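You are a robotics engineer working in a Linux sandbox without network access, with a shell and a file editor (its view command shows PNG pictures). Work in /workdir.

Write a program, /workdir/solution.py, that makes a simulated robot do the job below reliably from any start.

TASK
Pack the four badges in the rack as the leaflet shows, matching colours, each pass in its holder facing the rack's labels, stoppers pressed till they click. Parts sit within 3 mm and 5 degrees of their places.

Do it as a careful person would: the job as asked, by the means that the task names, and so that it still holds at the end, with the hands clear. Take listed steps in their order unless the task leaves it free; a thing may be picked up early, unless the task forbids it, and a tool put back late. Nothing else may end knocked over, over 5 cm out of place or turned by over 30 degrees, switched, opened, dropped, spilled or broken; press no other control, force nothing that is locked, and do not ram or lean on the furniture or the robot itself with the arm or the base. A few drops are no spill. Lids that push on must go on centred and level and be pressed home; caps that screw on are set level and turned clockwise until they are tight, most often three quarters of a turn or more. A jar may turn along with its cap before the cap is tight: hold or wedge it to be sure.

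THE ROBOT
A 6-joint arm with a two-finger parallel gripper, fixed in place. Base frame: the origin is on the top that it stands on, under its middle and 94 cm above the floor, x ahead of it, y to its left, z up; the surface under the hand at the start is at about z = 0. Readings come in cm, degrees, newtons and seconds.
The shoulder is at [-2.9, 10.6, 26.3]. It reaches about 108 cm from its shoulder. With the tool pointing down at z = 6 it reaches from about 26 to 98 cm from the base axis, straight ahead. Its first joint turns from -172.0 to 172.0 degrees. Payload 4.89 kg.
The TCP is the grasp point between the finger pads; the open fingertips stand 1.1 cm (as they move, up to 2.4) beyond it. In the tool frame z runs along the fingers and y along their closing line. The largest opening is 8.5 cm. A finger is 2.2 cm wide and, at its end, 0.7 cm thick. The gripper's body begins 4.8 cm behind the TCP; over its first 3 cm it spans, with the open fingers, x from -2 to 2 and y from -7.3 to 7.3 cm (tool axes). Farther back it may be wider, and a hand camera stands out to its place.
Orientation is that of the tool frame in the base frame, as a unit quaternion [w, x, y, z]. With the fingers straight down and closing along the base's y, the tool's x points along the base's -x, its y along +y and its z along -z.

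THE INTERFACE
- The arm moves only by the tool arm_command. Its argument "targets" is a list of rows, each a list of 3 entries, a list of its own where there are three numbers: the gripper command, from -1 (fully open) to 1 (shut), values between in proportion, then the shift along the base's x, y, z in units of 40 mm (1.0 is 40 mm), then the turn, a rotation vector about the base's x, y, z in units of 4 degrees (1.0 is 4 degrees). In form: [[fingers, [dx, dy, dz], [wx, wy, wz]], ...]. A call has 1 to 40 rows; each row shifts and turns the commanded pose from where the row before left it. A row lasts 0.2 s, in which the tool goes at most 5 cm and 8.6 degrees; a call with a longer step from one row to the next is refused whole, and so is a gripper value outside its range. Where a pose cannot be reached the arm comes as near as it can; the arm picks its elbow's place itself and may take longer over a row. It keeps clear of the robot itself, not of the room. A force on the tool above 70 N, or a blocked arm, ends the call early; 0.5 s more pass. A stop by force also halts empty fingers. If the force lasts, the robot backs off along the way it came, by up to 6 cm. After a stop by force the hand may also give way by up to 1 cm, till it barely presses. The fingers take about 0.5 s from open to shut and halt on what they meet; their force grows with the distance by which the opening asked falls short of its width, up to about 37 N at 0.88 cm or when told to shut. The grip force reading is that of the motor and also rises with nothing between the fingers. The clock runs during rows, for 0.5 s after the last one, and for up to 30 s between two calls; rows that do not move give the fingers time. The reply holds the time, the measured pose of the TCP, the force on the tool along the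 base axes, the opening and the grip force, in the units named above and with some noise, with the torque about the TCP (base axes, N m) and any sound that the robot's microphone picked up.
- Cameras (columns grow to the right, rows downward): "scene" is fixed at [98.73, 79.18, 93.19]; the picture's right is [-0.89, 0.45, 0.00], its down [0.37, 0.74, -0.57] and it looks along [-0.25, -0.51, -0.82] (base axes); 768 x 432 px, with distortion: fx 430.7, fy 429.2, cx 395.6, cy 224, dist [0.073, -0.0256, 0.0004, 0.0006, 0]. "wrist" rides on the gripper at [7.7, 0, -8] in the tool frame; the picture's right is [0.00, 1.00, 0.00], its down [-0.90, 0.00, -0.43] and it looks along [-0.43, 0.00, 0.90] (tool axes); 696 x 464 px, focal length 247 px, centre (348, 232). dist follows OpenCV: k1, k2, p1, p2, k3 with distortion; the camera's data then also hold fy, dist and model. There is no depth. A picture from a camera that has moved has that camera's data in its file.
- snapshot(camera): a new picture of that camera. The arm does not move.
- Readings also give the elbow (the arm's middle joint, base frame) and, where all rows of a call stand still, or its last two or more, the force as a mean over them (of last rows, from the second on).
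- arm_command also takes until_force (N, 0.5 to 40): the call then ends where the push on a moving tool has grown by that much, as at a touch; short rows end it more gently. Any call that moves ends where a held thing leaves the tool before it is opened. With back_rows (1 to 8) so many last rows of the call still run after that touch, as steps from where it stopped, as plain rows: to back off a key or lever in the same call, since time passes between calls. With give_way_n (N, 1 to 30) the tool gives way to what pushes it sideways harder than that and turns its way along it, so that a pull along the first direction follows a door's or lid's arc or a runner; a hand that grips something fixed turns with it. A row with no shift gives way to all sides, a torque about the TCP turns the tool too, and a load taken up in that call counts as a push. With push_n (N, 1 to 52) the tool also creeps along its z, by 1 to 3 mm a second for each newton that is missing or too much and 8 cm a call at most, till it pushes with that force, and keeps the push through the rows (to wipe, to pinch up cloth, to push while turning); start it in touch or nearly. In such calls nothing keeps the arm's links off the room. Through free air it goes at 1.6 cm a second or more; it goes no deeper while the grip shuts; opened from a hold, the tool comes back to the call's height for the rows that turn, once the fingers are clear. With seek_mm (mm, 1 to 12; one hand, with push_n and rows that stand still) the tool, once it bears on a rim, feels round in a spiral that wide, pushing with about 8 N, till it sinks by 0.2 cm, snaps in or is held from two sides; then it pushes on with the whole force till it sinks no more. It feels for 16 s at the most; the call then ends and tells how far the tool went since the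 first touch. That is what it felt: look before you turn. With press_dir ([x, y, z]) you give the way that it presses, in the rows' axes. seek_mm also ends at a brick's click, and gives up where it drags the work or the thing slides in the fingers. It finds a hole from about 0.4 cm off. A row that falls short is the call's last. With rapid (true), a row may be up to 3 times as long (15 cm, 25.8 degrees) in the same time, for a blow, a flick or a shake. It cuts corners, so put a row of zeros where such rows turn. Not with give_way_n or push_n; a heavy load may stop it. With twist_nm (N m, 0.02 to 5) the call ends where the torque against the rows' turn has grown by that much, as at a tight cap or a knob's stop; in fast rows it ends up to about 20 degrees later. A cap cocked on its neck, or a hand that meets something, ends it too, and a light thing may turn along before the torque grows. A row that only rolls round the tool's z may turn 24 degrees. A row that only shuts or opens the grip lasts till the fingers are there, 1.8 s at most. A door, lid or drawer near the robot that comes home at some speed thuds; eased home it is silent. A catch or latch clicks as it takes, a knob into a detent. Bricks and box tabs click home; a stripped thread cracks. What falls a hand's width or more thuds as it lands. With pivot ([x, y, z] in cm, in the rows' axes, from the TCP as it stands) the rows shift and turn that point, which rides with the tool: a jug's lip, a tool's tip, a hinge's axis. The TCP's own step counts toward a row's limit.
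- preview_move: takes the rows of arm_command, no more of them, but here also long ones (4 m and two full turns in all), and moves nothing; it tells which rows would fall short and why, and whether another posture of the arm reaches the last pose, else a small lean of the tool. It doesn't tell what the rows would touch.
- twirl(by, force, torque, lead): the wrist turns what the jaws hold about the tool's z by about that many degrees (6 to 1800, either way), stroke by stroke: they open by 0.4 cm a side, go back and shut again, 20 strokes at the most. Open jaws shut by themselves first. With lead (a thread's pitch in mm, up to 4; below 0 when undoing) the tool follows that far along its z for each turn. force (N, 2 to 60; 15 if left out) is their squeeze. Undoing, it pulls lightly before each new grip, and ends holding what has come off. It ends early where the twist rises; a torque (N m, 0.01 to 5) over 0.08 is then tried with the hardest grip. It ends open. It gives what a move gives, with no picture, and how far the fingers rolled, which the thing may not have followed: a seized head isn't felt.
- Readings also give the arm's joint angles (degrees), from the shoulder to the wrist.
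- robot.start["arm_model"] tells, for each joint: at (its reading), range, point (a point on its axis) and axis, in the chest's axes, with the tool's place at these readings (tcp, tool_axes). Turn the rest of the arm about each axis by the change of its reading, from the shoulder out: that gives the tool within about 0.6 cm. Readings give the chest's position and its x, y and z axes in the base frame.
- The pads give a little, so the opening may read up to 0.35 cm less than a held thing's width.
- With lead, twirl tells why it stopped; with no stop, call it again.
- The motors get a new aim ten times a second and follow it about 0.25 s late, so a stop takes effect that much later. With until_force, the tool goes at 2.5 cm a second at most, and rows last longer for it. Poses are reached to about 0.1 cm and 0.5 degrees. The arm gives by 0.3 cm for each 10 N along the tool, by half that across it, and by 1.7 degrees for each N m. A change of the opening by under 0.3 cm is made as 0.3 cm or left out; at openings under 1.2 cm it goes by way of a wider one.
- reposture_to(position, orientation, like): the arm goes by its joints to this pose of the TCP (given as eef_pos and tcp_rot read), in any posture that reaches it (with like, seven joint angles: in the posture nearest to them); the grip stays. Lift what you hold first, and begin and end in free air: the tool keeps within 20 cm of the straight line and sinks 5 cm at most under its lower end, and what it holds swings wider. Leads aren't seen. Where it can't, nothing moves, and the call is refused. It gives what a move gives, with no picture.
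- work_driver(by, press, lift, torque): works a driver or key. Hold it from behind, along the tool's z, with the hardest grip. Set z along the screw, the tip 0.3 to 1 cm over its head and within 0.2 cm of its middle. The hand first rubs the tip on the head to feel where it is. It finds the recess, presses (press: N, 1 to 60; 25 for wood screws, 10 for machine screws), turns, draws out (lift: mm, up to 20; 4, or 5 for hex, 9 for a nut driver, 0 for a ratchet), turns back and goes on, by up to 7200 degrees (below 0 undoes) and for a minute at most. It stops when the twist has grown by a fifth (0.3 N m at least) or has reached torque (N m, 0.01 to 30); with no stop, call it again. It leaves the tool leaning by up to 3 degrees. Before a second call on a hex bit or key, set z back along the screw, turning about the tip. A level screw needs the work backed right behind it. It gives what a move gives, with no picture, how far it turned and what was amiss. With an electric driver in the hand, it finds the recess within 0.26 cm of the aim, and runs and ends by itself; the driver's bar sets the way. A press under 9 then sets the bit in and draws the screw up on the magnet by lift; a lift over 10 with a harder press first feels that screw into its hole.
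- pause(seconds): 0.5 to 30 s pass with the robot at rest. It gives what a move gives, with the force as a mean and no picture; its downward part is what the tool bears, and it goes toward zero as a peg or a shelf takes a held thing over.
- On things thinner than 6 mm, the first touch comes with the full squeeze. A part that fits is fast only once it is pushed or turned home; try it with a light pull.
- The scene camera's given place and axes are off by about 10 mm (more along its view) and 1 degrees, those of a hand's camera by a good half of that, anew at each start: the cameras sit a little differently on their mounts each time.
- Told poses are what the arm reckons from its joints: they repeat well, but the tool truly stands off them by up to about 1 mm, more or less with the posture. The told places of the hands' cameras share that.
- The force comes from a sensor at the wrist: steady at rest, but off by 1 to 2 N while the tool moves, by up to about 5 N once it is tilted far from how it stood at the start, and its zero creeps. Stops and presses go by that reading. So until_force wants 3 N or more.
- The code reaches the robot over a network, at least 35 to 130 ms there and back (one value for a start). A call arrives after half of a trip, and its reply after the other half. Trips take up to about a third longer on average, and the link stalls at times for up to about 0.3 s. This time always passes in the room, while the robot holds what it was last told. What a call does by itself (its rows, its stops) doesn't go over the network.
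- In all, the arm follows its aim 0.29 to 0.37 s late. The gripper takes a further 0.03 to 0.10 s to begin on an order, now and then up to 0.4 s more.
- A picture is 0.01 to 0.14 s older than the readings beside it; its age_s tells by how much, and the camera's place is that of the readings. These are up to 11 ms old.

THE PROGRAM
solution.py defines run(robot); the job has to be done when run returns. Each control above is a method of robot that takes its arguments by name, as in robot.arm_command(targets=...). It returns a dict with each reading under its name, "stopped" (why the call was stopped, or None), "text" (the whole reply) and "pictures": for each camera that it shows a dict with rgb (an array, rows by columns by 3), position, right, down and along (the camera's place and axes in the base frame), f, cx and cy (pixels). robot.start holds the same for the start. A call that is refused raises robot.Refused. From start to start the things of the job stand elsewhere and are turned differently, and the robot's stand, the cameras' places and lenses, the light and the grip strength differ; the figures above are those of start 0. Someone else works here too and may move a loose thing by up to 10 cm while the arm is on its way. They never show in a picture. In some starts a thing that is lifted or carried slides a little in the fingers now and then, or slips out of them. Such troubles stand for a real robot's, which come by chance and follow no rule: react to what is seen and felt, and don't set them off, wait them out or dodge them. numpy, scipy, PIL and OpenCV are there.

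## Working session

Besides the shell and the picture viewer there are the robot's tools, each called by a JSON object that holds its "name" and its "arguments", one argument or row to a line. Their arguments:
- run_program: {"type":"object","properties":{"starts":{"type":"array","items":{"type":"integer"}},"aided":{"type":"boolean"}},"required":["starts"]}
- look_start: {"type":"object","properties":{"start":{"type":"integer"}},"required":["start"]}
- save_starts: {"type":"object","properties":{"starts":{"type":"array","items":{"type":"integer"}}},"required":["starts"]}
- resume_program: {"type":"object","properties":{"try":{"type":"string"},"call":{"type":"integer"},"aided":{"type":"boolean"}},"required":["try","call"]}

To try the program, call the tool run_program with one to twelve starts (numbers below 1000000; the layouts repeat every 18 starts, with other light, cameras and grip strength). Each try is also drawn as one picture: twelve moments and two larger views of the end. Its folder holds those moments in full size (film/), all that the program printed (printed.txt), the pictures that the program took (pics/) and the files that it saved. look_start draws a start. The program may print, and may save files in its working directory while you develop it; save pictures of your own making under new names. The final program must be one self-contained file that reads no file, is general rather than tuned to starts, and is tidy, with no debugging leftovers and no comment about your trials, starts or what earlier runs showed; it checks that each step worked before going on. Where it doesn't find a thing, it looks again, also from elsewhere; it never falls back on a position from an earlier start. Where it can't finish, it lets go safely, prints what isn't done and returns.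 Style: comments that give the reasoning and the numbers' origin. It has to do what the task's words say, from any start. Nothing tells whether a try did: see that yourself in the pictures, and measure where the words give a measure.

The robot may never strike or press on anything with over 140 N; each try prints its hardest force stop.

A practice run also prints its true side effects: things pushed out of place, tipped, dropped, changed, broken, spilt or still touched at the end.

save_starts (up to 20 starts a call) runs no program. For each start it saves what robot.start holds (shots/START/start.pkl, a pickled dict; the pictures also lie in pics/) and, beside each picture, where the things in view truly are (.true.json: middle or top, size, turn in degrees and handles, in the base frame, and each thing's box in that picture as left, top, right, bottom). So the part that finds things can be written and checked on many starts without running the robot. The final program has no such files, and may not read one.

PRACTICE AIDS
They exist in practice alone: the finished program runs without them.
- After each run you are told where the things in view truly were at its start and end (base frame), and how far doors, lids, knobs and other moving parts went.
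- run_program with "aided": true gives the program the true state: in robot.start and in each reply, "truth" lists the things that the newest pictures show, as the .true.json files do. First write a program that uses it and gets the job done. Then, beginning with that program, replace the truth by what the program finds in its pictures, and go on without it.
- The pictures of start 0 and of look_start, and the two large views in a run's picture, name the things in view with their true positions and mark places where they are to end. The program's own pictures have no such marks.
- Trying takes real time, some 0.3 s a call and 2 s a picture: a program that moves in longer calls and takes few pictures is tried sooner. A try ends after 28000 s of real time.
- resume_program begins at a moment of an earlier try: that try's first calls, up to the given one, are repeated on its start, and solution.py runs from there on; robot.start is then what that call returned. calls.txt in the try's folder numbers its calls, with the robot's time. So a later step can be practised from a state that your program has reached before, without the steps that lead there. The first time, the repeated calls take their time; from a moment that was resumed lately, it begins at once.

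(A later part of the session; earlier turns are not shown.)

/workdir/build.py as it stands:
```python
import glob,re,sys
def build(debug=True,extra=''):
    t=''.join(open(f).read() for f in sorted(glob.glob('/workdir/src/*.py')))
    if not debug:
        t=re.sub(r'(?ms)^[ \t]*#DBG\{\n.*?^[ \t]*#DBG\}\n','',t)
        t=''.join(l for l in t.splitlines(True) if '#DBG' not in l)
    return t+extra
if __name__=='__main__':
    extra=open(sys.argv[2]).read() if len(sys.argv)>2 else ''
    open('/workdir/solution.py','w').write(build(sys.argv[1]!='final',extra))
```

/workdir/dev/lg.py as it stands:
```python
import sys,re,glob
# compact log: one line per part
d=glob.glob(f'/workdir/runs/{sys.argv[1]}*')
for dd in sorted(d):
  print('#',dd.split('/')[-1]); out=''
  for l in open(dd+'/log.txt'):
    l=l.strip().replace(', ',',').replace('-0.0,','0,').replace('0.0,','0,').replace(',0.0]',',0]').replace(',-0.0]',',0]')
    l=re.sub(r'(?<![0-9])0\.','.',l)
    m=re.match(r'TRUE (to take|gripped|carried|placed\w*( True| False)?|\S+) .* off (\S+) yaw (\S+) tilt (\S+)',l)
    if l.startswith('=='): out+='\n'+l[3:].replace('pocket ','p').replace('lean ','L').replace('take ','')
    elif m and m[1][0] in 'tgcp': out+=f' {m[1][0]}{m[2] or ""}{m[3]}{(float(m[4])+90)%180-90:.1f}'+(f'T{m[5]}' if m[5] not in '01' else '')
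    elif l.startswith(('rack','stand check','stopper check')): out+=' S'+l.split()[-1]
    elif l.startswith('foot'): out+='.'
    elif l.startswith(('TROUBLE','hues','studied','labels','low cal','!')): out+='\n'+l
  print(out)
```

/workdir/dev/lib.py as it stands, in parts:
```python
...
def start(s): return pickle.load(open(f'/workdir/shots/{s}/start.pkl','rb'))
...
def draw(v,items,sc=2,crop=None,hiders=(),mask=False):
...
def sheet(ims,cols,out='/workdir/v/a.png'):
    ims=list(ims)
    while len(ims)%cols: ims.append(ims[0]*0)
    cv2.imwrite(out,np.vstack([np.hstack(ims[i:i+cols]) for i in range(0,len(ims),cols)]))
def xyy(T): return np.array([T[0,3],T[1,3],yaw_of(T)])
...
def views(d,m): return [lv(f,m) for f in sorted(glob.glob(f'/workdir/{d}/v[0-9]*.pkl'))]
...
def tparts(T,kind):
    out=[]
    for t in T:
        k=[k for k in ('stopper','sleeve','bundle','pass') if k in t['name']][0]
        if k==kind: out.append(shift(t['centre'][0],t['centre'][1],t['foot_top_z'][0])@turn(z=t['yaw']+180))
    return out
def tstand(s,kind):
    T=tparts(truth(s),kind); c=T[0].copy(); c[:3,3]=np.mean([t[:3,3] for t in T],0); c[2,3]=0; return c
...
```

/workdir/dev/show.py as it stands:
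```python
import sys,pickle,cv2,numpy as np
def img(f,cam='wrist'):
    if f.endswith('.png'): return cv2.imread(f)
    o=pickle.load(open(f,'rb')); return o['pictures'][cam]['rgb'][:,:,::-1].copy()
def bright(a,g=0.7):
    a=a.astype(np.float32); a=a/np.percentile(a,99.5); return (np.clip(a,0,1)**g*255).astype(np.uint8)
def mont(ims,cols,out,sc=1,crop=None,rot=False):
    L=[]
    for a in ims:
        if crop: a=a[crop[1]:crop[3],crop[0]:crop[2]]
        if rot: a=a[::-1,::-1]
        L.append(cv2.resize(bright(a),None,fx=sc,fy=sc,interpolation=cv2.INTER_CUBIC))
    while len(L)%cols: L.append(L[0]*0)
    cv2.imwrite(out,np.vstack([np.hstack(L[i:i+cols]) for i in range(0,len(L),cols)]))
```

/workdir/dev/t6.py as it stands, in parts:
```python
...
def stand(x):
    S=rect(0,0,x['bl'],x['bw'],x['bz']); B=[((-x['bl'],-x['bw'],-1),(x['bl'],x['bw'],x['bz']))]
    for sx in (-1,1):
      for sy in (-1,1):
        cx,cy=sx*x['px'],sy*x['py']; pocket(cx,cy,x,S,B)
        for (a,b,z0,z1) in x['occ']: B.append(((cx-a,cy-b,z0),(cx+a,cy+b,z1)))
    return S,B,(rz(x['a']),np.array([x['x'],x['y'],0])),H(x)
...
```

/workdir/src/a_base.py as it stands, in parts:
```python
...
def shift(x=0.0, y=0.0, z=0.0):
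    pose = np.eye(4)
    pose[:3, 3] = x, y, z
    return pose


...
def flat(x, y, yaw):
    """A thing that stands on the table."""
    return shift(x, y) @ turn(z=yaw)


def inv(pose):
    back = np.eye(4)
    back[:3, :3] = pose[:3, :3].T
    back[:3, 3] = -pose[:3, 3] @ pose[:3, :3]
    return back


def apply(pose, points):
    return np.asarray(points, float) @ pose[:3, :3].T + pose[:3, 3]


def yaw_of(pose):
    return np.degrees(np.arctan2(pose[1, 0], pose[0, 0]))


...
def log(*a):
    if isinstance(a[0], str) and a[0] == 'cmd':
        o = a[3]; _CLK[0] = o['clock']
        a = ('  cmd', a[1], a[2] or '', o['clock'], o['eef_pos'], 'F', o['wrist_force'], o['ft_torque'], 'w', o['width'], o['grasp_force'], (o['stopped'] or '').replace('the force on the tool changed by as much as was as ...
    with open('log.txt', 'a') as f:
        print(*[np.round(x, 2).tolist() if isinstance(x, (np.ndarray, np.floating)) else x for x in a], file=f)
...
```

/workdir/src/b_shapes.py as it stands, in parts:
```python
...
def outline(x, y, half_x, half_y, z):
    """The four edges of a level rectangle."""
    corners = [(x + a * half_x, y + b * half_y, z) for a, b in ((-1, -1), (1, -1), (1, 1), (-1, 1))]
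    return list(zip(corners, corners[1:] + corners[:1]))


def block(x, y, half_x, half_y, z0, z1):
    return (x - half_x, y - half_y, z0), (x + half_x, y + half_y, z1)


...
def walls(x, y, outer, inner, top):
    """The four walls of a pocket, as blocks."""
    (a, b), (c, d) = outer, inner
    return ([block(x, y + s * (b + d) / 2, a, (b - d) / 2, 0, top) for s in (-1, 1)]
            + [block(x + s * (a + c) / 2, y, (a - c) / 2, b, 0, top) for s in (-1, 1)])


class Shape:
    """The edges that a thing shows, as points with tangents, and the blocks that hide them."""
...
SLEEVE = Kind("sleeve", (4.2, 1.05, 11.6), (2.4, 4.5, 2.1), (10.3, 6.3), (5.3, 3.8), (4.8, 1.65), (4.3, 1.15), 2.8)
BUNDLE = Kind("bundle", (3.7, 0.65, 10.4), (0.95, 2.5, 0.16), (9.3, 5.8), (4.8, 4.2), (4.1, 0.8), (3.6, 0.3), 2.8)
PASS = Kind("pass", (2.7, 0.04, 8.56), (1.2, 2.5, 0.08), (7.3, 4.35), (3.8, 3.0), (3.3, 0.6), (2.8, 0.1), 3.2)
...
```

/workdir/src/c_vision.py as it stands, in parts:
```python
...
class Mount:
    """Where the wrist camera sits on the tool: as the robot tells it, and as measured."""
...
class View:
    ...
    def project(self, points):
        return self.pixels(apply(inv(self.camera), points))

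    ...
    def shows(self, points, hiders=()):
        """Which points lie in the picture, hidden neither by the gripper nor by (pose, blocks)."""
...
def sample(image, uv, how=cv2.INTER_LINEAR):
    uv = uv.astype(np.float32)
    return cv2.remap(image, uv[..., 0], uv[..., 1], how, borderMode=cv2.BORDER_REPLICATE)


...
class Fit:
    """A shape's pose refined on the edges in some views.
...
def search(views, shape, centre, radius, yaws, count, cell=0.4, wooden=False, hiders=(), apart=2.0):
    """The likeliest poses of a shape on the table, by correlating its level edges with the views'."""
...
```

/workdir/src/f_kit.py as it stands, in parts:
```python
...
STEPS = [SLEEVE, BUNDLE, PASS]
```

```bash
cd /workdir; python dev/lg.py 020 | cut -c1-190; for s in 0 12; do grep -v lag runs/020_start$s/log.txt | grep -B7 TROUBLE | cut -c1-150; done
```

```text
# 020_start0

labels [.14,1.47] [[.73,-1.31,-1.17],[.22,-.36,-1.83],[-.42,.47,-1.02],[-.58,-.73,-1.21]]
low calibration [80.1,30,-89.78] .84 [7.49,-.35,-7.84]
studied sleeve [74.4,-4.3,91.66] [.67,.43,.24]
sleeve (5.3,3.8) (None,0) p3 L.0 S.8 t[0,.02,0]-0.6 g[0,0,0]-0.9 c[-.03,.02,-.01]-0.2 S.64... p[-.06,0,0]-0.2
sleeve (-5.3,3.8) (None,0) p2 L.0 S.69 t[-.03,0,0]-0.7 g[-.03,.01,0]-0.6 c[-.02,-.01,-.03]-0.2 S.62... p[.02,-.01,0]-0.3
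sleeve (5.3,-3.8) (None,0) p1 L.0 S.76 t[.01,.02,0]-0.5 g[.01,0,0]-0.7 c[.01,0,.02]-0.2 S.53... p[-.01,.01,0]-0.3
sleeve (-5.3,-3.8) (None,0) p0 L.0 S.87 t[-.01,-.02,0]-0.7 g[-.01,.03,0]-0.6 c[0,-.01,.01]-0.2 S.66...
TROUBLE the sleeve stuck above its pocket's floor
! truth []
# 020_start1

labels [.13,1.55] [[.74,-1.39,-1.15],[.23,-.33,-1.85],[-.45,.46,-1.0],[-.61,-.8,-1.2]]
low calibration [85.02,19.97,-89.75] .86 [7.55,.24,-6.84]
studied sleeve [68.53,-14.06,63.89] [.69,.33,.47]
sleeve (-5.3,3.8) (None,0) p3 L.0 S.8 t[.1,-.02,0]0.1 g[.1,0,0]0.2 c[.06,.01,.01]-0.4 S.7... p[.1,-.09,0]-0.2
sleeve (5.3,3.8) (None,0) p2 L.0 S.71 t[.08,-.04,0]0.1 g[.04,.04,0]0.0 c[.02,.04,.01]-0.1 S.62... p[.05,-.05,0]-0.2
sleeve (-5.3,-3.8) (None,0) p1 L.0 S.91 t[.07,-.04,0]0.1 g[.07,-.02,0]0.0 c[.1,-.01,.01]-0.1 S.72... p[.07,-.09,0]-0.1
sleeve (5.3,-3.8) (None,0) p0 L.0 S.78 t[.08,-.03,0]0.0 g[.08,-.01,0]-0.1 c[.04,0,.02]0.2 S.72... p[.06,-.08,0]-0.1
studied bundle [86.25,52.83,96.8] [.33,.48,.64]
hues [[.1,-.05,-1.58],[.54,-.42,-.95],[-.44,-.45,-1.39],[-.23,.36,-.95]] votes [-3.25,-.4300000071525574,-2.1700000762939453,-1.0199999809265137]
bundle (-4.8,4.2) ('orange',180) p0 L10.0 S.3
! stand moved
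studied bundle [85.15,52.4,99.74] [.31,.18,.37]
hues [[.1,-.04,-1.45],[.4,-.33,-.96],[.07,-.3,-1.11],[.16,-.27,-.94]] votes [-4.0,-1.8799999952316284,-3.0,-1.2300000190734863]
bundle (-4.8,4.2) ('orange',180) p0 L5.0 S.38
! stand moved
studied bundle [86.28,52.82,96.72] [.49,.3,.63]
hues [[.1,-.05,-1.6],[.54,-.43,-.95],[-.47,-.49,-1.41],[-.23,.37,-.96]] votes [-3.0799999237060547,-.4300000071525574,-2.119999885559082,-.8700000047683716]
bundle (-4.8,4.2) ('orange',180) p0 L10.0 S.4 t[-.03,-.43,0]-0.5 g[.01,-.12,0]0.6T3 c[-.04,.18,-.02]-0.2 S.69... p[-.05,.14,0]-0.3
bundle (4.8,4.2) ('blue',180) p2 L30.0 S.65 t[-.11,-.66,0]0.5 g[-.15,-.08,0]0.5T3 c[-.14,.13,-.02]-0.2 S.67... p[-.19,.12,0]0.0
slide bundle [1.38,5.84,-45.0] (-4.8,4.2) L.0 S.54
bundle (-4.8,-4.2) ('black',180) p1 L5.0 S.51 t[-.08,.11,0]-0.2 g[-.08,.07,0]0.6 c[-.11,.22,.05]0.1 S.7... p[-.07,.14,0]-0.1
bundle (4.8,-4.2) ('green',180) p3 L20.0 S.69 t[-.14,.08,0]-0.7 g[-.14,.13,0]0.3 c[-.16,.19,-.02]-0.2 S.85... p[-.17,.1,0]-0.1
slide bundle [3.21,-5.2,43.84] (-4.8,4.2) L.0 S.75
studied pass [62.38,21.42,88.82] [.63,.53,.15]
hues [[-.64,.61,-.86],[-.67,-.57,-1.12],[.74,-1.77,-1.11],[.07,-.05,-1.55]] votes [-9.029999732971191,-1.8700000047683716,-8.789999961853027,-6.650000095367432]
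pass (-3.8,3.0) ('green',180) p3 L.0 S.48 t[0,.81,.02]0.2T2 g[.02,.03,.02]0.1 c[-.01,.05,.02]0.2 S.78....... p[-.04,.11,.02]0.8
pass (3.8,3.0) ('black',180) p1 L.0 S.72 t[-.03,.36,.02]-1.4T3 g[-.03,.07,.02]0.5 c[-.1,0,.04]-0.4 S.79....... p[-.07,.14,.02]-1.1
pass (-3.8,-3.0) ('blue',180) p2 L.0 S.74 t[-.07,-.14,.02]-0.6T2 g[-.07,-.01,.02]-0.4 c[-.07,.03,0]-0.3 S.74....... p[-.09,.11,.02]0.0
pass (3.8,-3.0) ('orange',180) p0 L.0 S.78 t[-.08,-.02,.02]0.4 g[-.08,-.03,.02]-0.4 c[-.08,.02,-.01]0.1 S.81....... p[-.16,.12,.02]-0.3
stopper [74.9,5.09,33.15] p3 L.0 S.67 t[-.02,-.03,.05]-0.3 g[-.02,.01,.05]-0.2 c[.08,.03,-.04]-0.5 S.7.. p True[.03,-.08,.05]-0.3
stopper [77.06,16.87,65.1] p2 L10.0 S.95 t[.03,.01,.05]0.0 g[.07,-.03,.05]-0.2 c[.08,0,.06]-0.1 S.58.. p True[.1,-.08,.05]-0.2
stopper [95.22,7.31,68.79] p1 L.0 S1.0 t[-.07,0,.05]-0.5 g[-.03,.01,.05]-0.4 c[-.02,.01,-.03]-0.2 S.4
TROUBLE the rack is not where it was
! truth []
# 020_start12

labels [.11,1.4] [[.69,-1.4,-1.08],[.23,-.44,-1.64],[-.34,.4,-.9],[-.49,-.74,-1.09]]
low calibration [40.1,44.99,-90.08] .84 [6.99,-.57,-6.49]
studied sleeve [43.81,4.1,83.12] [.69,.5,.4]
sleeve (-5.3,3.8) (None,0) p3 L.0 S.83 t[.05,0,0]-0.1 g[.05,.01,0]0.0 c[.02,0,-.45]0.2 S.54...
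TROUBLE the sleeve stuck above its pocket's floor
! truth []
# 020_start6

labels [.12,1.5] [[.71,-1.45,-1.04],[.2,-.49,-1.69],[-.42,.46,-.89],[-.56,-.7,-1.06]]
low calibration [75.1,24.97,-89.99] .84 [7.68,.32,-7.54]
studied sleeve [69.19,-8.93,89.99] [.76,.47,.44]
sleeve (5.3,3.8) (None,0) p3 L.0 S.7 t[.03,-.04,0]0.0 g[.03,-.01,0]0.1 c[-.01,-.04,-.01]0.1 S.59... p[.01,-.01,0]-0.1
sleeve (-5.3,3.8) (None,0) p2 L.0 S.77 t[.04,-.01,0]0.0 g[.04,-.04,0]0.2 c[.02,.01,.01]-0.3 S.72... p[.06,0,0]0.0
sleeve (5.3,-3.8) (None,0) p1 L.0 S.9 t[.02,.01,0]0.2 g[.02,-.06,0]-0.2 c[-.06,-.01,0]-0.2 S.66... p[-.04,.01,0]0.0
sleeve (-5.3,-3.8) (None,0) p0 L.0 S.93 t[.05,-.01,0]0.1 g[.05,0,0]-0.2 c[.03,-.03,-.01]-0.3 S.73.... p[.04,-.04,0]0.2
studied bundle [69.4,60.13,102.76] [.77,.52,.49]
hues [[.12,-.03,-1.72],[.5,-.32,-.87],[-.33,-.38,-1.44],[-.17,.33,-.96]] votes [-3.0,-3.180000066757202,-2.0,-.5299999713897705]
bundle (-4.8,4.2) ('orange',180) p0 L.0 S.36
! stand moved
studied bundle [69.3,60.17,103.74] [.52,.58,.48]
hues [[.11,-.05,-1.72],[.5,-.3,-.86],[-.3,-.33,-1.44],[-.16,.32,-.96]] votes [-3.0,-3.390000104904175,-2.0,-1.9500000476837158]
bundle (-4.8,4.2) ('orange',180) p0 L.0 S.29
! stand moved
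studied bundle [69.79,60.23,102.82] [.59,.53,.43]
hues [[.12,-.02,-1.73],[.5,-.32,-.89],[-.34,-.37,-1.44],[-.18,.33,-.98]] votes [-3.1500000953674316,-.8299999833106995,-1.7400000095367432,.44999998807907104]
bundle (-4.8,4.2) ('orange',180) p0 L.0 S.34
! stand moved
studied bundle [69.41,60.13,102.82] [.72,.46,.36]
hues [[.12,-.02,-1.71],[.5,-.32,-.87],[-.32,-.34,-1.44],[-.17,.33,-.96]] votes [-3.0,-2.569999933242798,-1.0,-.550000011920929]
bundle (-4.8,4.2) ('orange',180) p0 L.0 S.34
! stand moved
studied bundle [69.4,60.14,102.77] [.8,.53,.38]
hues [[.11,-.04,-1.72],[.49,-.31,-.87],[-.33,-.36,-1.47],[-.17,.33,-.96]] votes [-3.0,-3.2799999713897705,-2.0,-.6800000071525574]
bundle (-4.8,4.2) ('orange',180) p0 L.0 S.34
! stand moved
studied bundle [69.4,60.14,102.8] [.77,.47,.36]
hues [[.11,-.02,-1.72],[.5,-.32,-.87],[-.34,-.36,-1.45],[-.18,.33,-.96]] votes [-3.0,-3.1600000858306885,-2.0,-.5099999904632568]
bundle (-4.8,4.2) ('orange',180) p0 L.0 S.33
! stand moved
TROUBLE the stand of the bundles is not where it was
! truth []
rack [0.03, -0.06, -0.0] 0.66
  cmd 8  180.1 [80.18, 14.41, 16.33] F [-0.5, 0.6, 0.4] [-0.07, -0.08, 0.03] w 2.09 36.9  
   foot (0, 0, 4.7) [0.08, -0.08, 4.7]
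  cmd 13 {'until_force': 4} 183.4 [80.16, 14.41, 14.66] F [-0.2, 0.6, 0.4] [-0.08, -0.01, 0.03] w 2.09 36.7  
   foot (0, 0, 3.0) [0.08, -0.06, 3.03]
  cmd 14 {'until_force': 12} 186.2 [80.19, 14.44, 13.47] F [0.1, 1.1, 1.7] [-0.12, 0.04, 0.02] w 2.09 36.7 stopped in row 11: touch 
   foot (0.0, 0, 0.6) [0.06, -0.08, 1.84]
TROUBLE the sleeve stuck above its pocket's floor
rack [0.02, -0.05, 0.04] 0.54
  cmd 8  97.9 [40.09, 60.56, 16.33] F [0.1, -0.1, 0.9] [0.02, 0.01, 0.01] w 2.09 37.3  
   foot (0, 0, 4.7) [-0.03, -0.0, 4.68]
  cmd 13 {'until_force': 4} 101.2 [40.11, 60.57, 14.59] F [-0.4, 0.2, 0.6] [-0.03, -0.07, 0.01] w 2.09 38.0  
   foot (0, 0, 3.0) [-0.02, -0.02, 2.94]
  cmd 13 {'until_force': 12} 104.1 [40.08, 60.59, 13.32] F [-0.7, 0.3, 1.9] [-0.05, -0.07, 0.03] w 2.09 37.7 stopped in row 11: touch 
   foot (0.0, 0, 0.6) [-0.0, 0.01, 1.67]
TROUBLE the sleeve stuck above its pocket's floor
```

```bash
cd /workdir; grep "^look" runs/020_start6/log.txt | tail -6 | cut -c1-60; grep -B6 "stand check" runs/020_start1/log.txt | grep ^look | cut -c1-40 | tr '\n' ';'; cd dev; python - <<'E'
from lib import *
ims=[]
for s,ns,T in ((6,(-4,-2),flat(69.45,60.13,103)),(1,(36,42),flat(85.9,52.78,96))):
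    m=Mount(start(s)); V=views(f'runs/020_start{s}',m); m.true=V[-1].saved; m.margin=5
    for n in ns:
        print(s,n,V[n].tag)
    ims+= [draw(V[ns[0]],[(BUNDLE.stand,T)],2,(150,0,570,300)),draw(V[ns[1]],[(BUNDLE.stand,T)],2,(150,0,570,300))]
sheet(ims,2)
E
```

```text
look 46 study bundle [57.27, 49.5, 21.72]
look 47 study bundle [66.42, 54.54, 16.82]
look 48 study bundle [78.19, 47.04, 21.79]
look 49 study bundle [57.23, 49.56, 21.71]
look 50 study bundle [66.41, 54.57, 16.79]
look 51 trouble [66.42, 54.57, 16.79]
look 17 study sleeve [62.86, -17.2, 18.0;look 21 placed sleeve [67.45, -7.7, 17.9;look 25 placed sleeve [69.72, -20.51, 18;look 29 placed sleeve [74.31, -11.01, 18;look 34 study bundle [82.74, 47.16, 16.8;look 36 study bundle [81.88, 46.8, 16.84;look 38 study bundle [82.76, 47.12, 16.9;look 42 placed bundle [81.82, 55.85, 17.;look 46 placed bundle [82.94, 47.43, 8.2;look 47 placed bundle [80.81, 46.77, 16.;look 51 placed bundle [86.25, 53.91, 17.;look 55 placed bundle [74.27, 51.97, 8.2;look 58 study pass [59.37, 17.67, 14.87];look 62 placed pass [59.38, 25.3, 14.94];look 66 placed pass [65.27, 17.56, 14.95;look 70 placed pass [65.27, 25.24, 14.96;6 -4 study bundle
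6 -2 study bundle
1 36 study bundle
1 42 placed bundle
```

View /workdir/v/a.png

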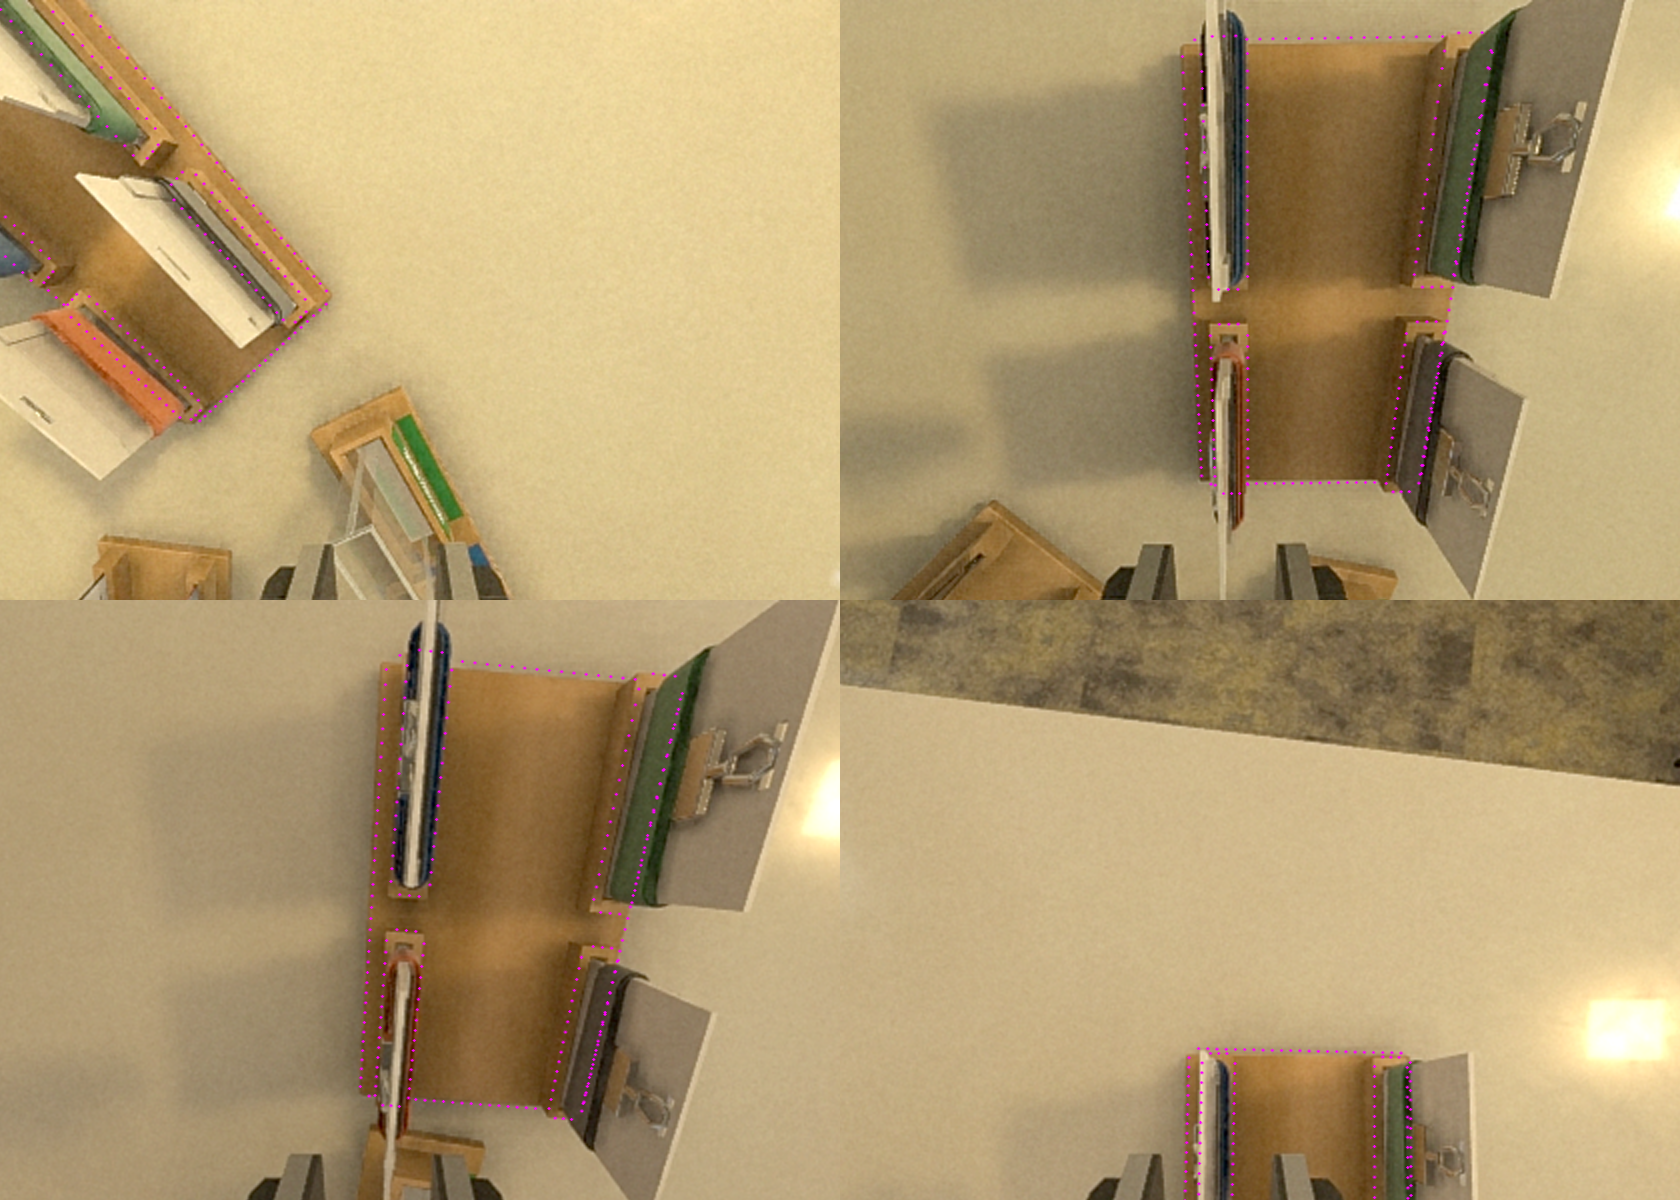

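```bash
cd /workdir/dev; cat > g1.py <<'E'
from lib import *
import re
RUNS=[('019',4),('020',0),('020',1),('020',6),('020',12)]
def load(kind):
    out=[]
    for r,s in RUNS:
        m=Mount(start(s)); V=views(f'runs/{r}_start{s}',m); m.true=V[-1].saved; m.margin=5
        vs=[v for v in V if v.tag=='study '+kind.name][:5]
        if vs: out.append((s,vs,tstand(s,kind.name)))
    return out
def hid(kind,T):
    if kind is SLEEVE: return []
    bl=[block(0,0,3.7,.7,0,5.6),block(0,0,3.6,.35,0,10.4)] if kind is BUNDLE else [block(0,0,2.8,.3,0,8.6)]
    return [(T@shift(*sl,1),bl) for sl in kind.slots]
def strength(D,kind,edges):
    sh=Shape(edges,kind.stand.blocks[1:]+0 if 0 else BL,0.3); tot=n=0
    for s,vs,T in D:
        for v in vs:
            P=apply(T,sh.points); ok=v.shows(P,[(T,sh.blocks)]+hid(kind,T))
            if not ok.any(): continue
            uv=v.project(P[ok]); t=v.project(P[ok]+.1*sh.tangents[ok]@T[:3,:3].T)-uv; t/=np.linalg.norm(t,axis=1)[:,None]; nn=np.c_[-t[:,1],t[:,0]]*.6
            g=np.linalg.norm(sample(v.image,(uv+nn)[None],cv2.INTER_CUBIC)-sample(v.image,(uv-nn)[None],cv2.INTER_CUBIC),axis=2)
            tot+=np.minimum(g,1.5).sum(); n+=ok.sum()
    return tot/max(n,1)
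if __name__=='__main__':
  BL=[]
  for kind in STEPS:
    D=load(kind); bx,by=kind.base; print(kind.name,[d[0] for d in D])
    ds=np.arange(-.6,.61,.1)
    for z in (1.0,):
      for nm,f in (('+x',lambda d:[((bx+d,-by+1,z),(bx+d,by-1,z))]),('-x',lambda d:[((-bx-d,-by+1,z),(-bx-d,by-1,z))]),('+y',lambda d:[((-bx+1,by+d,z),(bx-1,by+d,z))]),('-y',lambda d:[((-bx+1,-by-d,z),(bx-1,-by-d,z))])):
        print(' base',nm,np.array([strength(D,kind,f(d)) for d in ds]))
    sx,sy=kind.slots[3]; ox,oy=(kind.stand.blocks[1][1][0]+sx,-kind.stand.blocks[1][0][1]-sy) if 0 else {SLEEVE:(4.8,1.65),BUNDLE:(4.1,.8),PASS:(3.3,.6)}[kind]; z=kind.top
    for nm,f in (('out y',lambda d:[((x-ox+.5,y+np.sign(y)*(oy+d),z),(x+ox-.5,y+np.sign(y)*(oy+d),z)) for x,y in kind.slots]),('in y',lambda d:[((x-ox+.5,y-np.sign(y)*(oy+d),z),(x+ox-.5,y-np.sign(y)*(oy+d),z)) for x,y in kind.slots]),
                 ('out x',lambda d:[((x+np.sign(x)*(ox+d),y-oy,z),(x+np.sign(x)*(ox+d),y+oy,z)) for x,y in kind.slots]),('in x',lambda d:[((x-np.sign(x)*(ox+d),y-oy,z),(x-np.sign(x)*(ox+d),y+oy,z)) for x,y in kind.slots])):
        print(' slot',nm,np.array([strength(D,kind,f(d)) for d in ds]))
E
python g1.py
```

```text
sleeve [4, 0, 1, 6, 12]
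 base +x [0.45 0.39 0.33 0.3  0.35 0.45 0.5  0.45 0.41 0.37 0.33 0.33 0.31]
 base -x [0.26 0.24 0.27 0.3  0.34 0.4  0.59 0.56 0.45 0.32 0.27 0.28 0.22]
 base +y [0.52 0.47 0.38 0.42 0.65 0.81 0.72 0.55 0.37 0.34 0.33 0.32 0.25]
 base -y [0.47 0.4  0.44 0.45 0.59 0.82 0.79 0.66 0.49 0.48 0.46 0.4  0.37]
 slot out y [0.82 0.94 0.86 0.51 0.33 0.49 0.71 0.62 0.37 0.27 0.3  0.5  0.49]
 slot in y [0.55 0.74 0.65 0.39 0.28 0.59 0.95 0.75 0.34 0.27 0.27 0.28 0.24]
 slot out x [0.59 0.72 0.62 0.4  0.27 0.37 0.53 0.5  0.39 0.29 0.29 0.29 0.32]
 slot in x [0.87 0.88 0.78 0.37 0.28 0.73 1.26 1.2  0.72 0.37 0.31 0.31 0.31]
bundle [4, 1, 6]
 base +x [0.21 0.25 0.4  0.72 0.98 1.17 0.87 0.44 0.37 0.37 0.37 0.35 0.29]
 base -x [0.23 0.28 0.27 0.34 0.76 0.8  0.42 0.35 0.29 0.22 0.19 0.16 0.16]
 base +y [0.33 0.26 0.23 0.21 0.32 0.71 0.8  0.68 0.65 0.46 0.37 0.35 0.28]
 base -y [0.4  0.46 0.41 0.35 0.35 0.33 0.47 0.68 0.68 0.69 0.83 0.62 0.32]
 slot out y [0.   0.   0.   0.   0.   0.67 0.94 0.67 0.48 0.46 0.38 0.41 0.56]
 slot in y [0.   0.   0.   0.   0.   0.42 0.64 0.41 0.29 0.26 0.28 0.32 0.33]
 slot out x [0.   0.   0.96 0.59 0.42 0.71 1.02 0.85 0.41 0.37 0.34 0.23 0.2 ]
 slot in x [0.   0.   0.95 0.53 0.31 0.57 1.05 0.83 0.43 0.34 0.27 0.25 0.27]
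pass [4, 1]
 base +x [0.18 0.24 0.24 0.23 0.31 0.51 0.76 0.75 0.58 0.48 0.44 0.39 0.36]
 base -x [0.3  0.27 0.22 0.21 0.28 0.39 0.59 0.76 0.48 0.56 0.37 0.22 0.17]
 base +y [0.54 0.68 0.46 0.33 0.32 0.44 0.48 0.63 0.57 0.64 0.58 0.52 0.38]
 base -y [0.33 0.4  0.38 0.36 0.37 0.37 0.4  0.71 0.64 0.54 0.77 0.58 0.32]
 slot out y [0.   0.   0.   0.61 0.39 0.51 0.49 0.53 0.41 0.35 0.26 0.22 0.27]
 slot in y [0.   0.   0.   0.58 0.4  0.48 0.45 0.39 0.3  0.29 0.29 0.31 0.36]
 slot out x [0.33 0.34 0.64 0.46 0.24 0.59 0.95 0.7  0.27 0.17 0.16 0.17 0.17]
 slot in x [0.3  0.82 0.71 0.37 0.24 0.59 1.16 0.85 0.39 0.26 0.22 0.17 0.22]
```

```bash
cd /workdir/dev; cat > g2.py <<'E'
from lib import *
import re
RUNS=[('019',4),('020',0),('020',1),('020',6),('020',12)]
K={k.name:k for k in STEPS}
def hovers():
    out=[]
    for r,s in RUNS:
        m=Mount(start(s)); V=views(f'runs/{r}_start{s}',m); m.true=V[-1].saved; m.margin=5; slid=set()
        for l in open(f'/workdir/runs/{r}_start{s}/log.txt'):
            if l.startswith('look'): n=int(l.split()[1])
            if l.startswith('== take') and 'stopper' not in l: kind=K[l.split()[2]]
            if l.startswith('== slide'): slid.add(l.split()[2])
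            if l.startswith('stand check') and kind.name not in slid:
                T=tstand(s,kind.name); v=V[n]
                here=[p for p in tparts(v.truth,kind.name)]
                gone=[p for p in here if np.linalg.norm(p[:2,3]-T[:2,3])>9]
                full=[sl for sl in kind.slots if any(np.linalg.norm(p[:2,3]-apply(T,(*sl,0))[:2])<1.5 for p in here)]
                out.append((s,kind,v,T,full))
    return out
def model(kind,base,outer,inner,foot,slotfoot,inn):
    edges=outline(0,0,*base,1.0)+(outline(0,0,*base,0.0) if foot else []); blocks=[block(0,0,*base,-1,1.0)]
    for x,y in kind.slots:
        edges+=outline(x,y,*outer,kind.top)+(outline(x,y,*inner,kind.top) if inn else [])+(outline(x,y,*outer,1.0) if slotfoot else []); blocks+=walls(x,y,outer,inner,kind.top)
    return Shape(edges,blocks)
P={SLEEVE:((10.33,6.25),(4.8,1.65),(4.3,1.15)),BUNDLE:((9.15,5.85),(4.1,.8),(3.7,.4)),PASS:((7.35,4.45),(3.3,.57),(2.85,.12))}
def hid(kind,T,full):
    if kind is SLEEVE: return []
    bl=[block(0,0,3.8,.8,0,5.8),block(0,0,3.6,.45,0,10.5)] if kind is BUNDLE else [block(0,0,2.8,.15,0,4),block(0,0,2.8,.35,4,8.6)]
    return [(T@shift(*sl,1),bl) for sl in full]
H=hovers(); rng=np.random.default_rng(0)
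for kind in STEPS:
  for foot,sf in ((0,0),(1,0),(1,1)):
    sh=model(kind,*P[kind],foot,sf,kind is SLEEVE); E=[];S=[];F=[]
    for s,k,v,T,full in H:
        if k is not kind: continue
        for i in range(4):
            g=T@flat(*rng.normal(0,.2,2),rng.normal(0,.8)); f=Fit([v],sh,g,hiders=hid(kind,g,full)); E.append(xyy(inv(T)@f.pose)); S.append(f.support)
        for i in range(25):
            a=rng.uniform(0,7); d=rng.uniform(1.5,10); g=T@flat(d*np.cos(a),d*np.sin(a),rng.normal(0,5)); F.append(Fit([v],sh,g,hiders=hid(kind,g,full)).support)
    print(kind.name,foot,sf,len(S)//4,'err rms',np.sqrt(np.mean(np.square(E),0)),'max',np.abs(E).max(0),'support',np.percentile(S,[0,10,50]),'false',np.percentile(F,[50,90,99,100]))
E
python g2.py
```

```text
sleeve 0 0 17 err rms [0.13 0.15 0.83] max [0.57 0.53 2.39] support [0.16 0.44 0.77] false [0.09 0.21 0.31 0.44]
sleeve 1 0 17 err rms [0.12 0.2  0.64] max [0.49 0.58 2.5 ] support [0.3  0.4  0.77] false [0.09 0.19 0.28 0.36]
sleeve 1 1 17 err rms [0.15 0.18 0.73] max [0.58 0.54 2.48] support [0.28 0.42 0.75] false [0.09 0.2  0.3  0.5 ]
bundle 0 0 14 err rms [0.16 0.24 0.61] max [0.64 0.78 1.98] support [0.18 0.36 0.85] false [0.11 0.24 0.37 0.57]
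bundle 1 0 14 err rms [0.1  0.25 0.64] max [0.41 0.61 2.99] support [0.22 0.35 0.85] false [0.11 0.23 0.39 0.63]
bundle 1 1 14 err rms [0.13 0.22 0.7 ] max [0.53 0.56 2.2 ] support [0.13 0.31 0.76] false [0.11 0.21 0.37 0.52]
pass 0 0 8 err rms [0.08 0.23 0.65] max [0.18 0.61 1.76] support [0.27 0.42 0.56] false [0.09 0.17 0.29 0.32]
pass 1 0 8 err rms [0.15 0.19 1.04] max [0.57 0.39 2.12] support [0.11 0.31 0.54] false [0.08 0.21 0.4  0.54]
pass 1 1 8 err rms [0.19 0.23 1.15] max [0.51 0.51 3.74] support [0.11 0.25 0.56] false [0.07 0.17 0.41 0.49]
```

```bash
cd /workdir/dev; python - <<'E'
t=open('g2.py').read()
t=t[:t.index("H=hovers()")]+'''
def locate(v,sh,top,g,hidf,mode):
    if mode=='grid': c=[g@shift(a,b) for a in (0,-.4,.4) for b in (0,-.4,.4)]
    else: c=[g]+[p for _,p in search([v],top,g[:2,3],1.5,yaw_of(g)+np.arange(-3,3.1,1),3,0.15,wooden=mode=='wood',apart=0.4,hiders=hidf(g))]
    return max((Fit([v],sh,p,reaches=(3,2,2),hiders=hidf(p)) for p in c),key=lambda f:f.support)
H=hovers(); rng=np.random.default_rng(0)
for kind in STEPS:
  for foot,mode in ((0,'grid'),(0,'wood'),(1,'grid'),(1,'wood'),(1,'plain')):
    sh=model(kind,*P[kind],foot,0,kind is SLEEVE); top=model(kind,*P[kind],0,0,kind is SLEEVE); E=[];S=[];F=[]; t0=time.time()
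    for s,k,v,T,full in H:
        if k is not kind: continue
        for i in range(3):
            g=T@flat(*rng.normal(0,.3,2),rng.normal(0,1)); f=locate(v,sh,top,g,lambda p:hid(kind,p,full),mode); E.append(xyy(inv(T)@f.pose)); S.append(f.support)
        for i in range(4):
            a=rng.uniform(0,7); d=rng.uniform(2.5,10); g=T@flat(d*np.cos(a),d*np.sin(a),rng.normal(0,5)); F.append(locate(v,sh,top,g,lambda p:hid(kind,p,full),mode).support)
    print(kind.name,foot,mode,'rms',np.sqrt(np.mean(np.square(E),0)),'max',np.abs(E).max(0),'support',np.percentile(S,[0,10,50]),'false',np.percentile(F,[50,90,100]),round((time.time()-t0)/len(S)/2.33,2))
'''
open('g3.py','w').write(t)
E
python g3.py
```

```text
sleeve 0 grid rms [0.06 0.03 0.33] max [0.17 0.1  0.89] support [0.65 0.69 0.8 ] false [0.14 0.21 0.32] 0.14
sleeve 0 wood rms [0.05 0.03 0.34] max [0.12 0.09 0.87] support [0.67 0.73 0.79] false [0.16 0.37 0.61] 0.11
sleeve 1 grid rms [0.09 0.04 0.42] max [0.49 0.18 1.93] support [0.47 0.67 0.78] false [0.11 0.23 0.43] 0.11
sleeve 1 wood rms [0.05 0.02 0.31] max [0.12 0.06 0.71] support [0.67 0.74 0.79] false [0.13 0.32 0.38] 0.09
sleeve 1 plain rms [0.05 0.03 0.32] max [0.1  0.07 0.74] support [0.67 0.73 0.8 ] false [0.16 0.28 0.45] 0.07
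bundle 0 grid rms [0.08 0.14 0.54] max [0.27 0.57 1.56] support [0.48 0.7  0.91] false [0.18 0.25 0.32] 0.06
bundle 0 wood rms [0.06 0.05 0.48] max [0.13 0.09 1.01] support [0.72 0.77 0.93] false [0.19 0.38 0.65] 0.06
bundle 1 grid rms [0.07 0.26 0.58] max [0.13 0.9  2.1 ] support [0.52 0.63 0.9 ] false [0.15 0.28 0.46] 0.06
bundle 1 wood rms [0.06 0.05 0.49] max [0.12 0.09 1.02] support [0.72 0.82 0.93] false [0.18 0.35 0.74] 0.07
bundle 1 plain rms [0.06 0.08 0.49] max [0.12 0.4  1.02] support [0.63 0.8  0.93] false [0.16 0.28 0.66] 0.08
pass 0 grid rms [0.16 0.41 0.77] max [0.63 0.9  1.45] support [0.22 0.33 0.71] false [0.1  0.22 0.37] 0.06
pass 0 wood rms [0.06 0.42 0.81] max [0.1  0.63 1.45] support [0.68 0.72 0.82] false [0.16 0.32 0.55] 0.05
pass 1 grid rms [0.05 0.44 0.93] max [0.1  0.75 2.2 ] support [0.47 0.57 0.77] false [0.1  0.21 0.27] 0.06
pass 1 wood rms [0.07 0.44 0.87] max [0.18 0.64 1.7 ] support [0.51 0.7  0.83] false [0.12 0.29 0.33] 0.05
pass 1 plain rms [0.06 0.43 0.8 ] max [0.1  0.63 1.45] support [0.51 0.72 0.83] false [0.14 0.31 0.41] 0.04
```

```bash
cd /workdir/dev; python - <<'E'
t=open('g3.py').read()
exec(t[:t.index("for kind in STEPS:\n  for foot,mode")])
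ims=[]
for s,k,v,T,full in H:
    if k is PASS:
        sh=model(k,*P[k],0,0,0); f=locate(v,sh,sh,T,lambda p:hid(k,p,full),'wood'); print(s,xyy(inv(T)@f.pose),round(f.support,2),[apply(inv(f.pose),p[:3,3])[:2] for p in tparts(v.truth,'pass') if np.linalg.norm(p[:2,3]-T[:2,3])<9])
        if len(full) in (4,3): ims.append(draw(v,[(sh,f.pose)],3,(210,20,490,270),hid(k,f.pose,full)))
sheet(ims,2)
E
```

```text
4 [-0.06  0.1  -0.06] 0.83 [array([-3.75,  2.85]), array([-3.74, -3.15]), array([3.85, 2.85]), array([ 3.86, -2.95])]
4 [-0.08 -0.22  0.62] 0.69 [array([-3.76, -3.19]), array([3.91, 2.82]), array([ 3.84, -3.17])]
4 [-0.09 -0.39 -1.45] 0.86 [array([-3.73, -3.26]), array([ 3.88, -3.26])]
4 [-0.1  -0.43 -1.4 ] 0.84 [array([ 3.88, -3.22])]
1 [ 0.02 -0.02  0.16] 0.78 [array([-3.81,  2.99]), array([-3.82, -3.01]), array([3.79, 2.9 ]), array([ 3.78, -2.8 ])]
1 [-0.05 -0.51  0.19] 0.76 [array([-3.74,  2.89]), array([-3.76, -2.71]), array([3.76, 2.89])]
1 [-0.   -0.61  0.49] 0.86 [array([-3.86,  3.  ]), array([3.74, 2.87])]
1 [-0.06  0.03 -0.18] 0.56 [array([-3.84,  2.31])]
```

View /workdir/v/a.png

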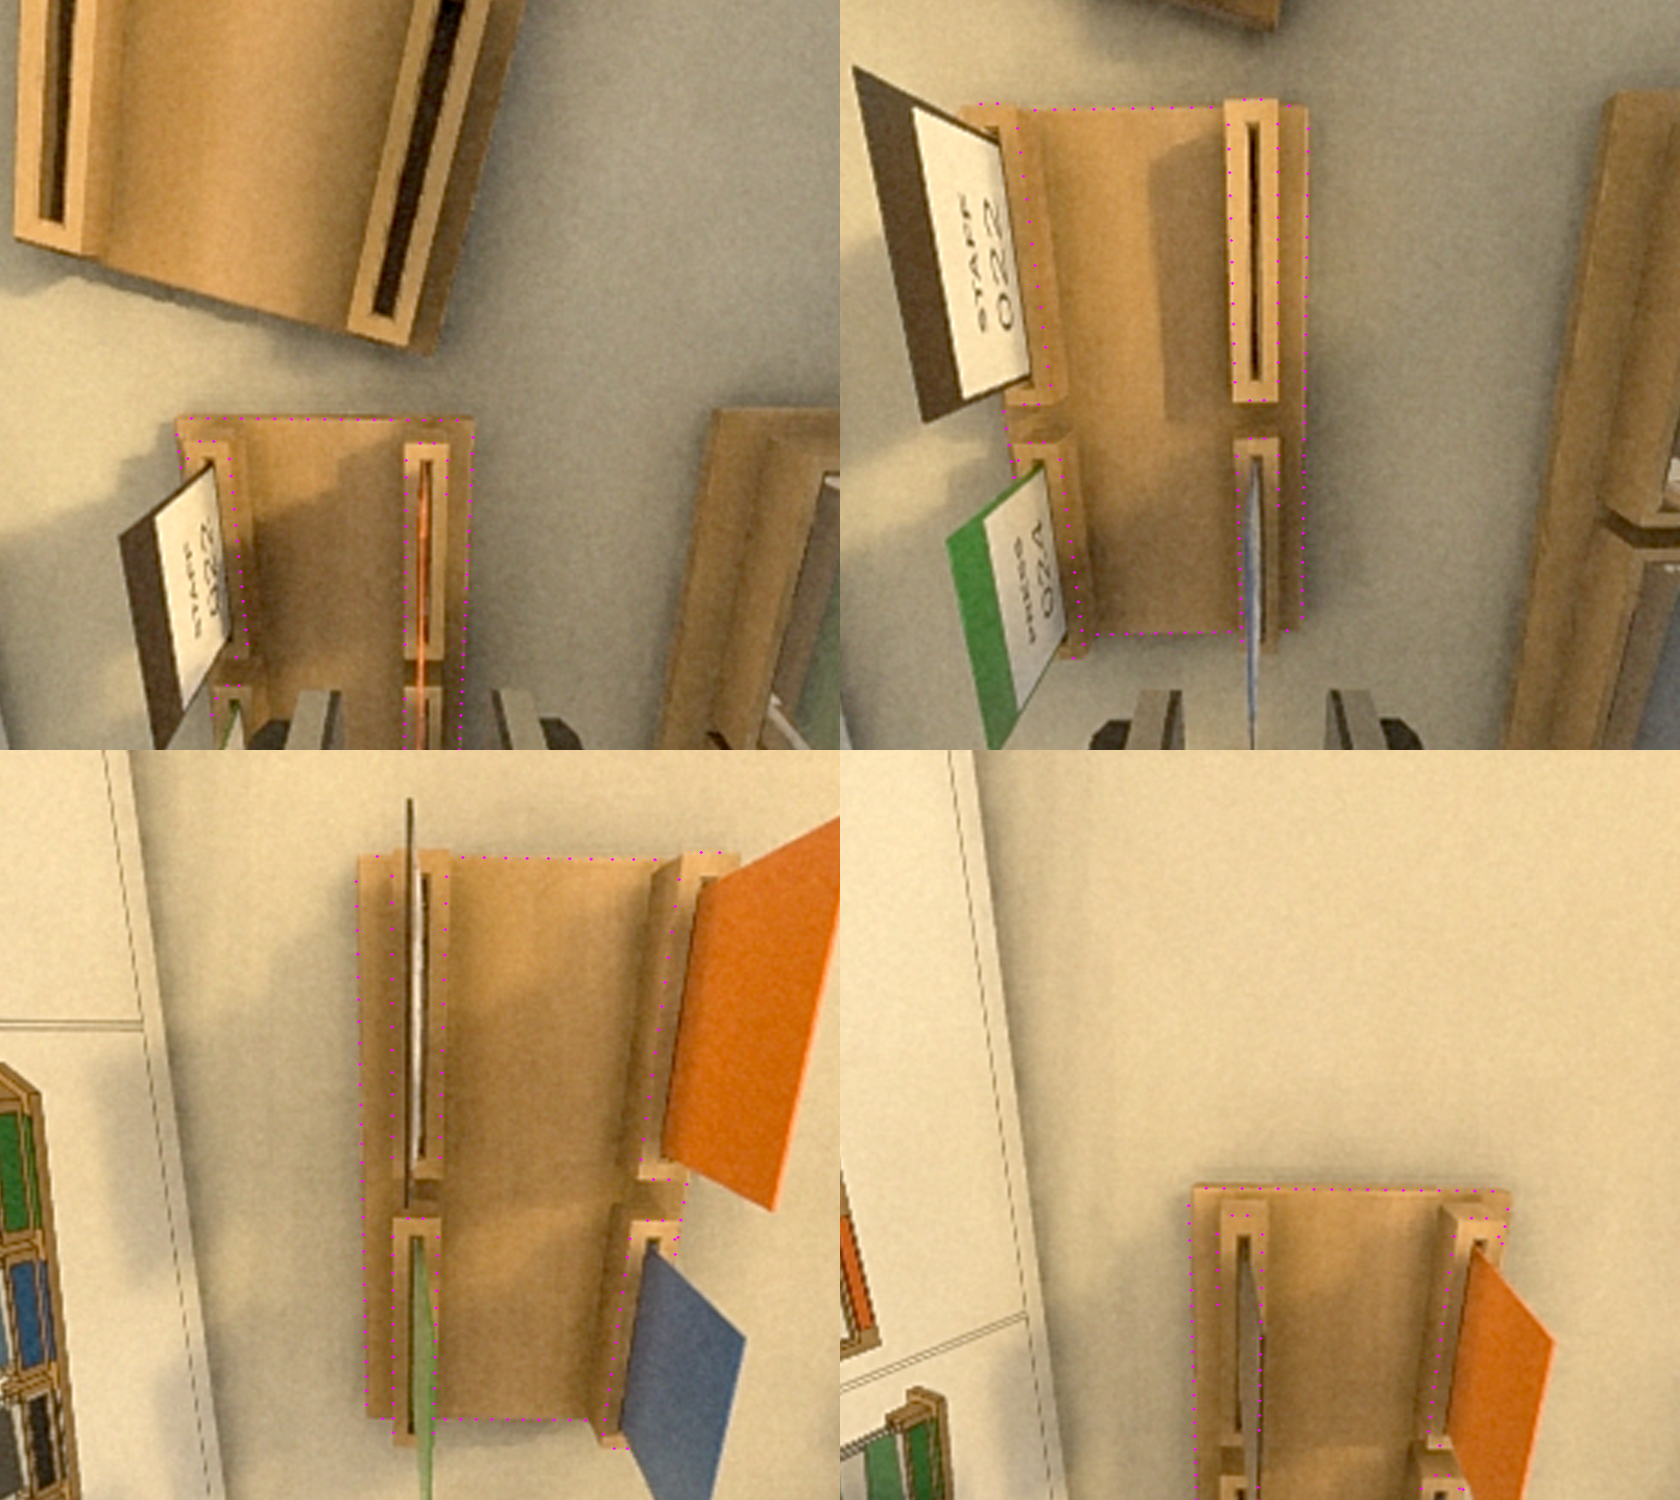

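```bash
cd /workdir/dev; python - <<'E'
t=open('g3.py').read()
exec(t[:t.index("for kind in STEPS:\n  for foot,mode")].replace("1),3,0.15","1),5,0.15"))
for kind in STEPS[1:]:
  for foot,inn in ((0,0),(0,1),(1,1)):
    sh=model(kind,*P[kind],foot,0,inn); top=model(kind,*P[kind],0,0,inn); E=[];S=[];F=[]
    for s,k,v,T,full in H:
        if k is not kind: continue
        for i in range(4):
            g=T@flat(*rng.normal(0,.3,2),rng.normal(0,1)); f=locate(v,sh,top,g,lambda p:hid(kind,p,full),'wood'); S.append(f.support)
            E.append(np.mean([np.abs(apply(inv(f.pose),p[:3,3])[:2])-kind.slots[3] for p in tparts(v.truth,kind.name) if np.linalg.norm(p[:2,3]-T[:2,3])<9],0))
        for i in range(4):
            a=rng.uniform(0,7); d=rng.uniform(2.5,10); g=T@flat(d*np.cos(a),d*np.sin(a),rng.normal(0,5)); F.append(locate(v,sh,top,g,lambda p:hid(kind,p,full),'wood').support)
    print(kind.name,foot,inn,'rms',np.sqrt(np.mean(np.square(E),0)),'max',np.abs(E).max(0),'support',np.percentile(S,[0,10,50]),'false',np.percentile(F,[50,90,100]))
E
```

```text
bundle 0 0 rms [0.03 0.03] max [0.1  0.07] support [0.74 0.81 0.93] false [0.19 0.38 0.67]
bundle 0 1 rms [0.04 0.03] max [0.16 0.07] support [0.69 0.73 0.87] false [0.16 0.37 0.63]
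bundle 1 1 rms [0.05 0.03] max [0.16 0.07] support [0.69 0.73 0.87] false [0.19 0.38 0.61]
pass 0 0 rms [0.05 0.16] max [0.14 0.41] support [0.55 0.67 0.8 ] false [0.13 0.24 0.47]
pass 0 1 rms [0.04 0.14] max [0.1  0.26] support [0.74 0.76 0.83] false [0.14 0.28 0.45]
pass 1 1 rms [0.04 0.14] max [0.09 0.26] support [0.47 0.76 0.83] false [0.12 0.23 0.35]
```

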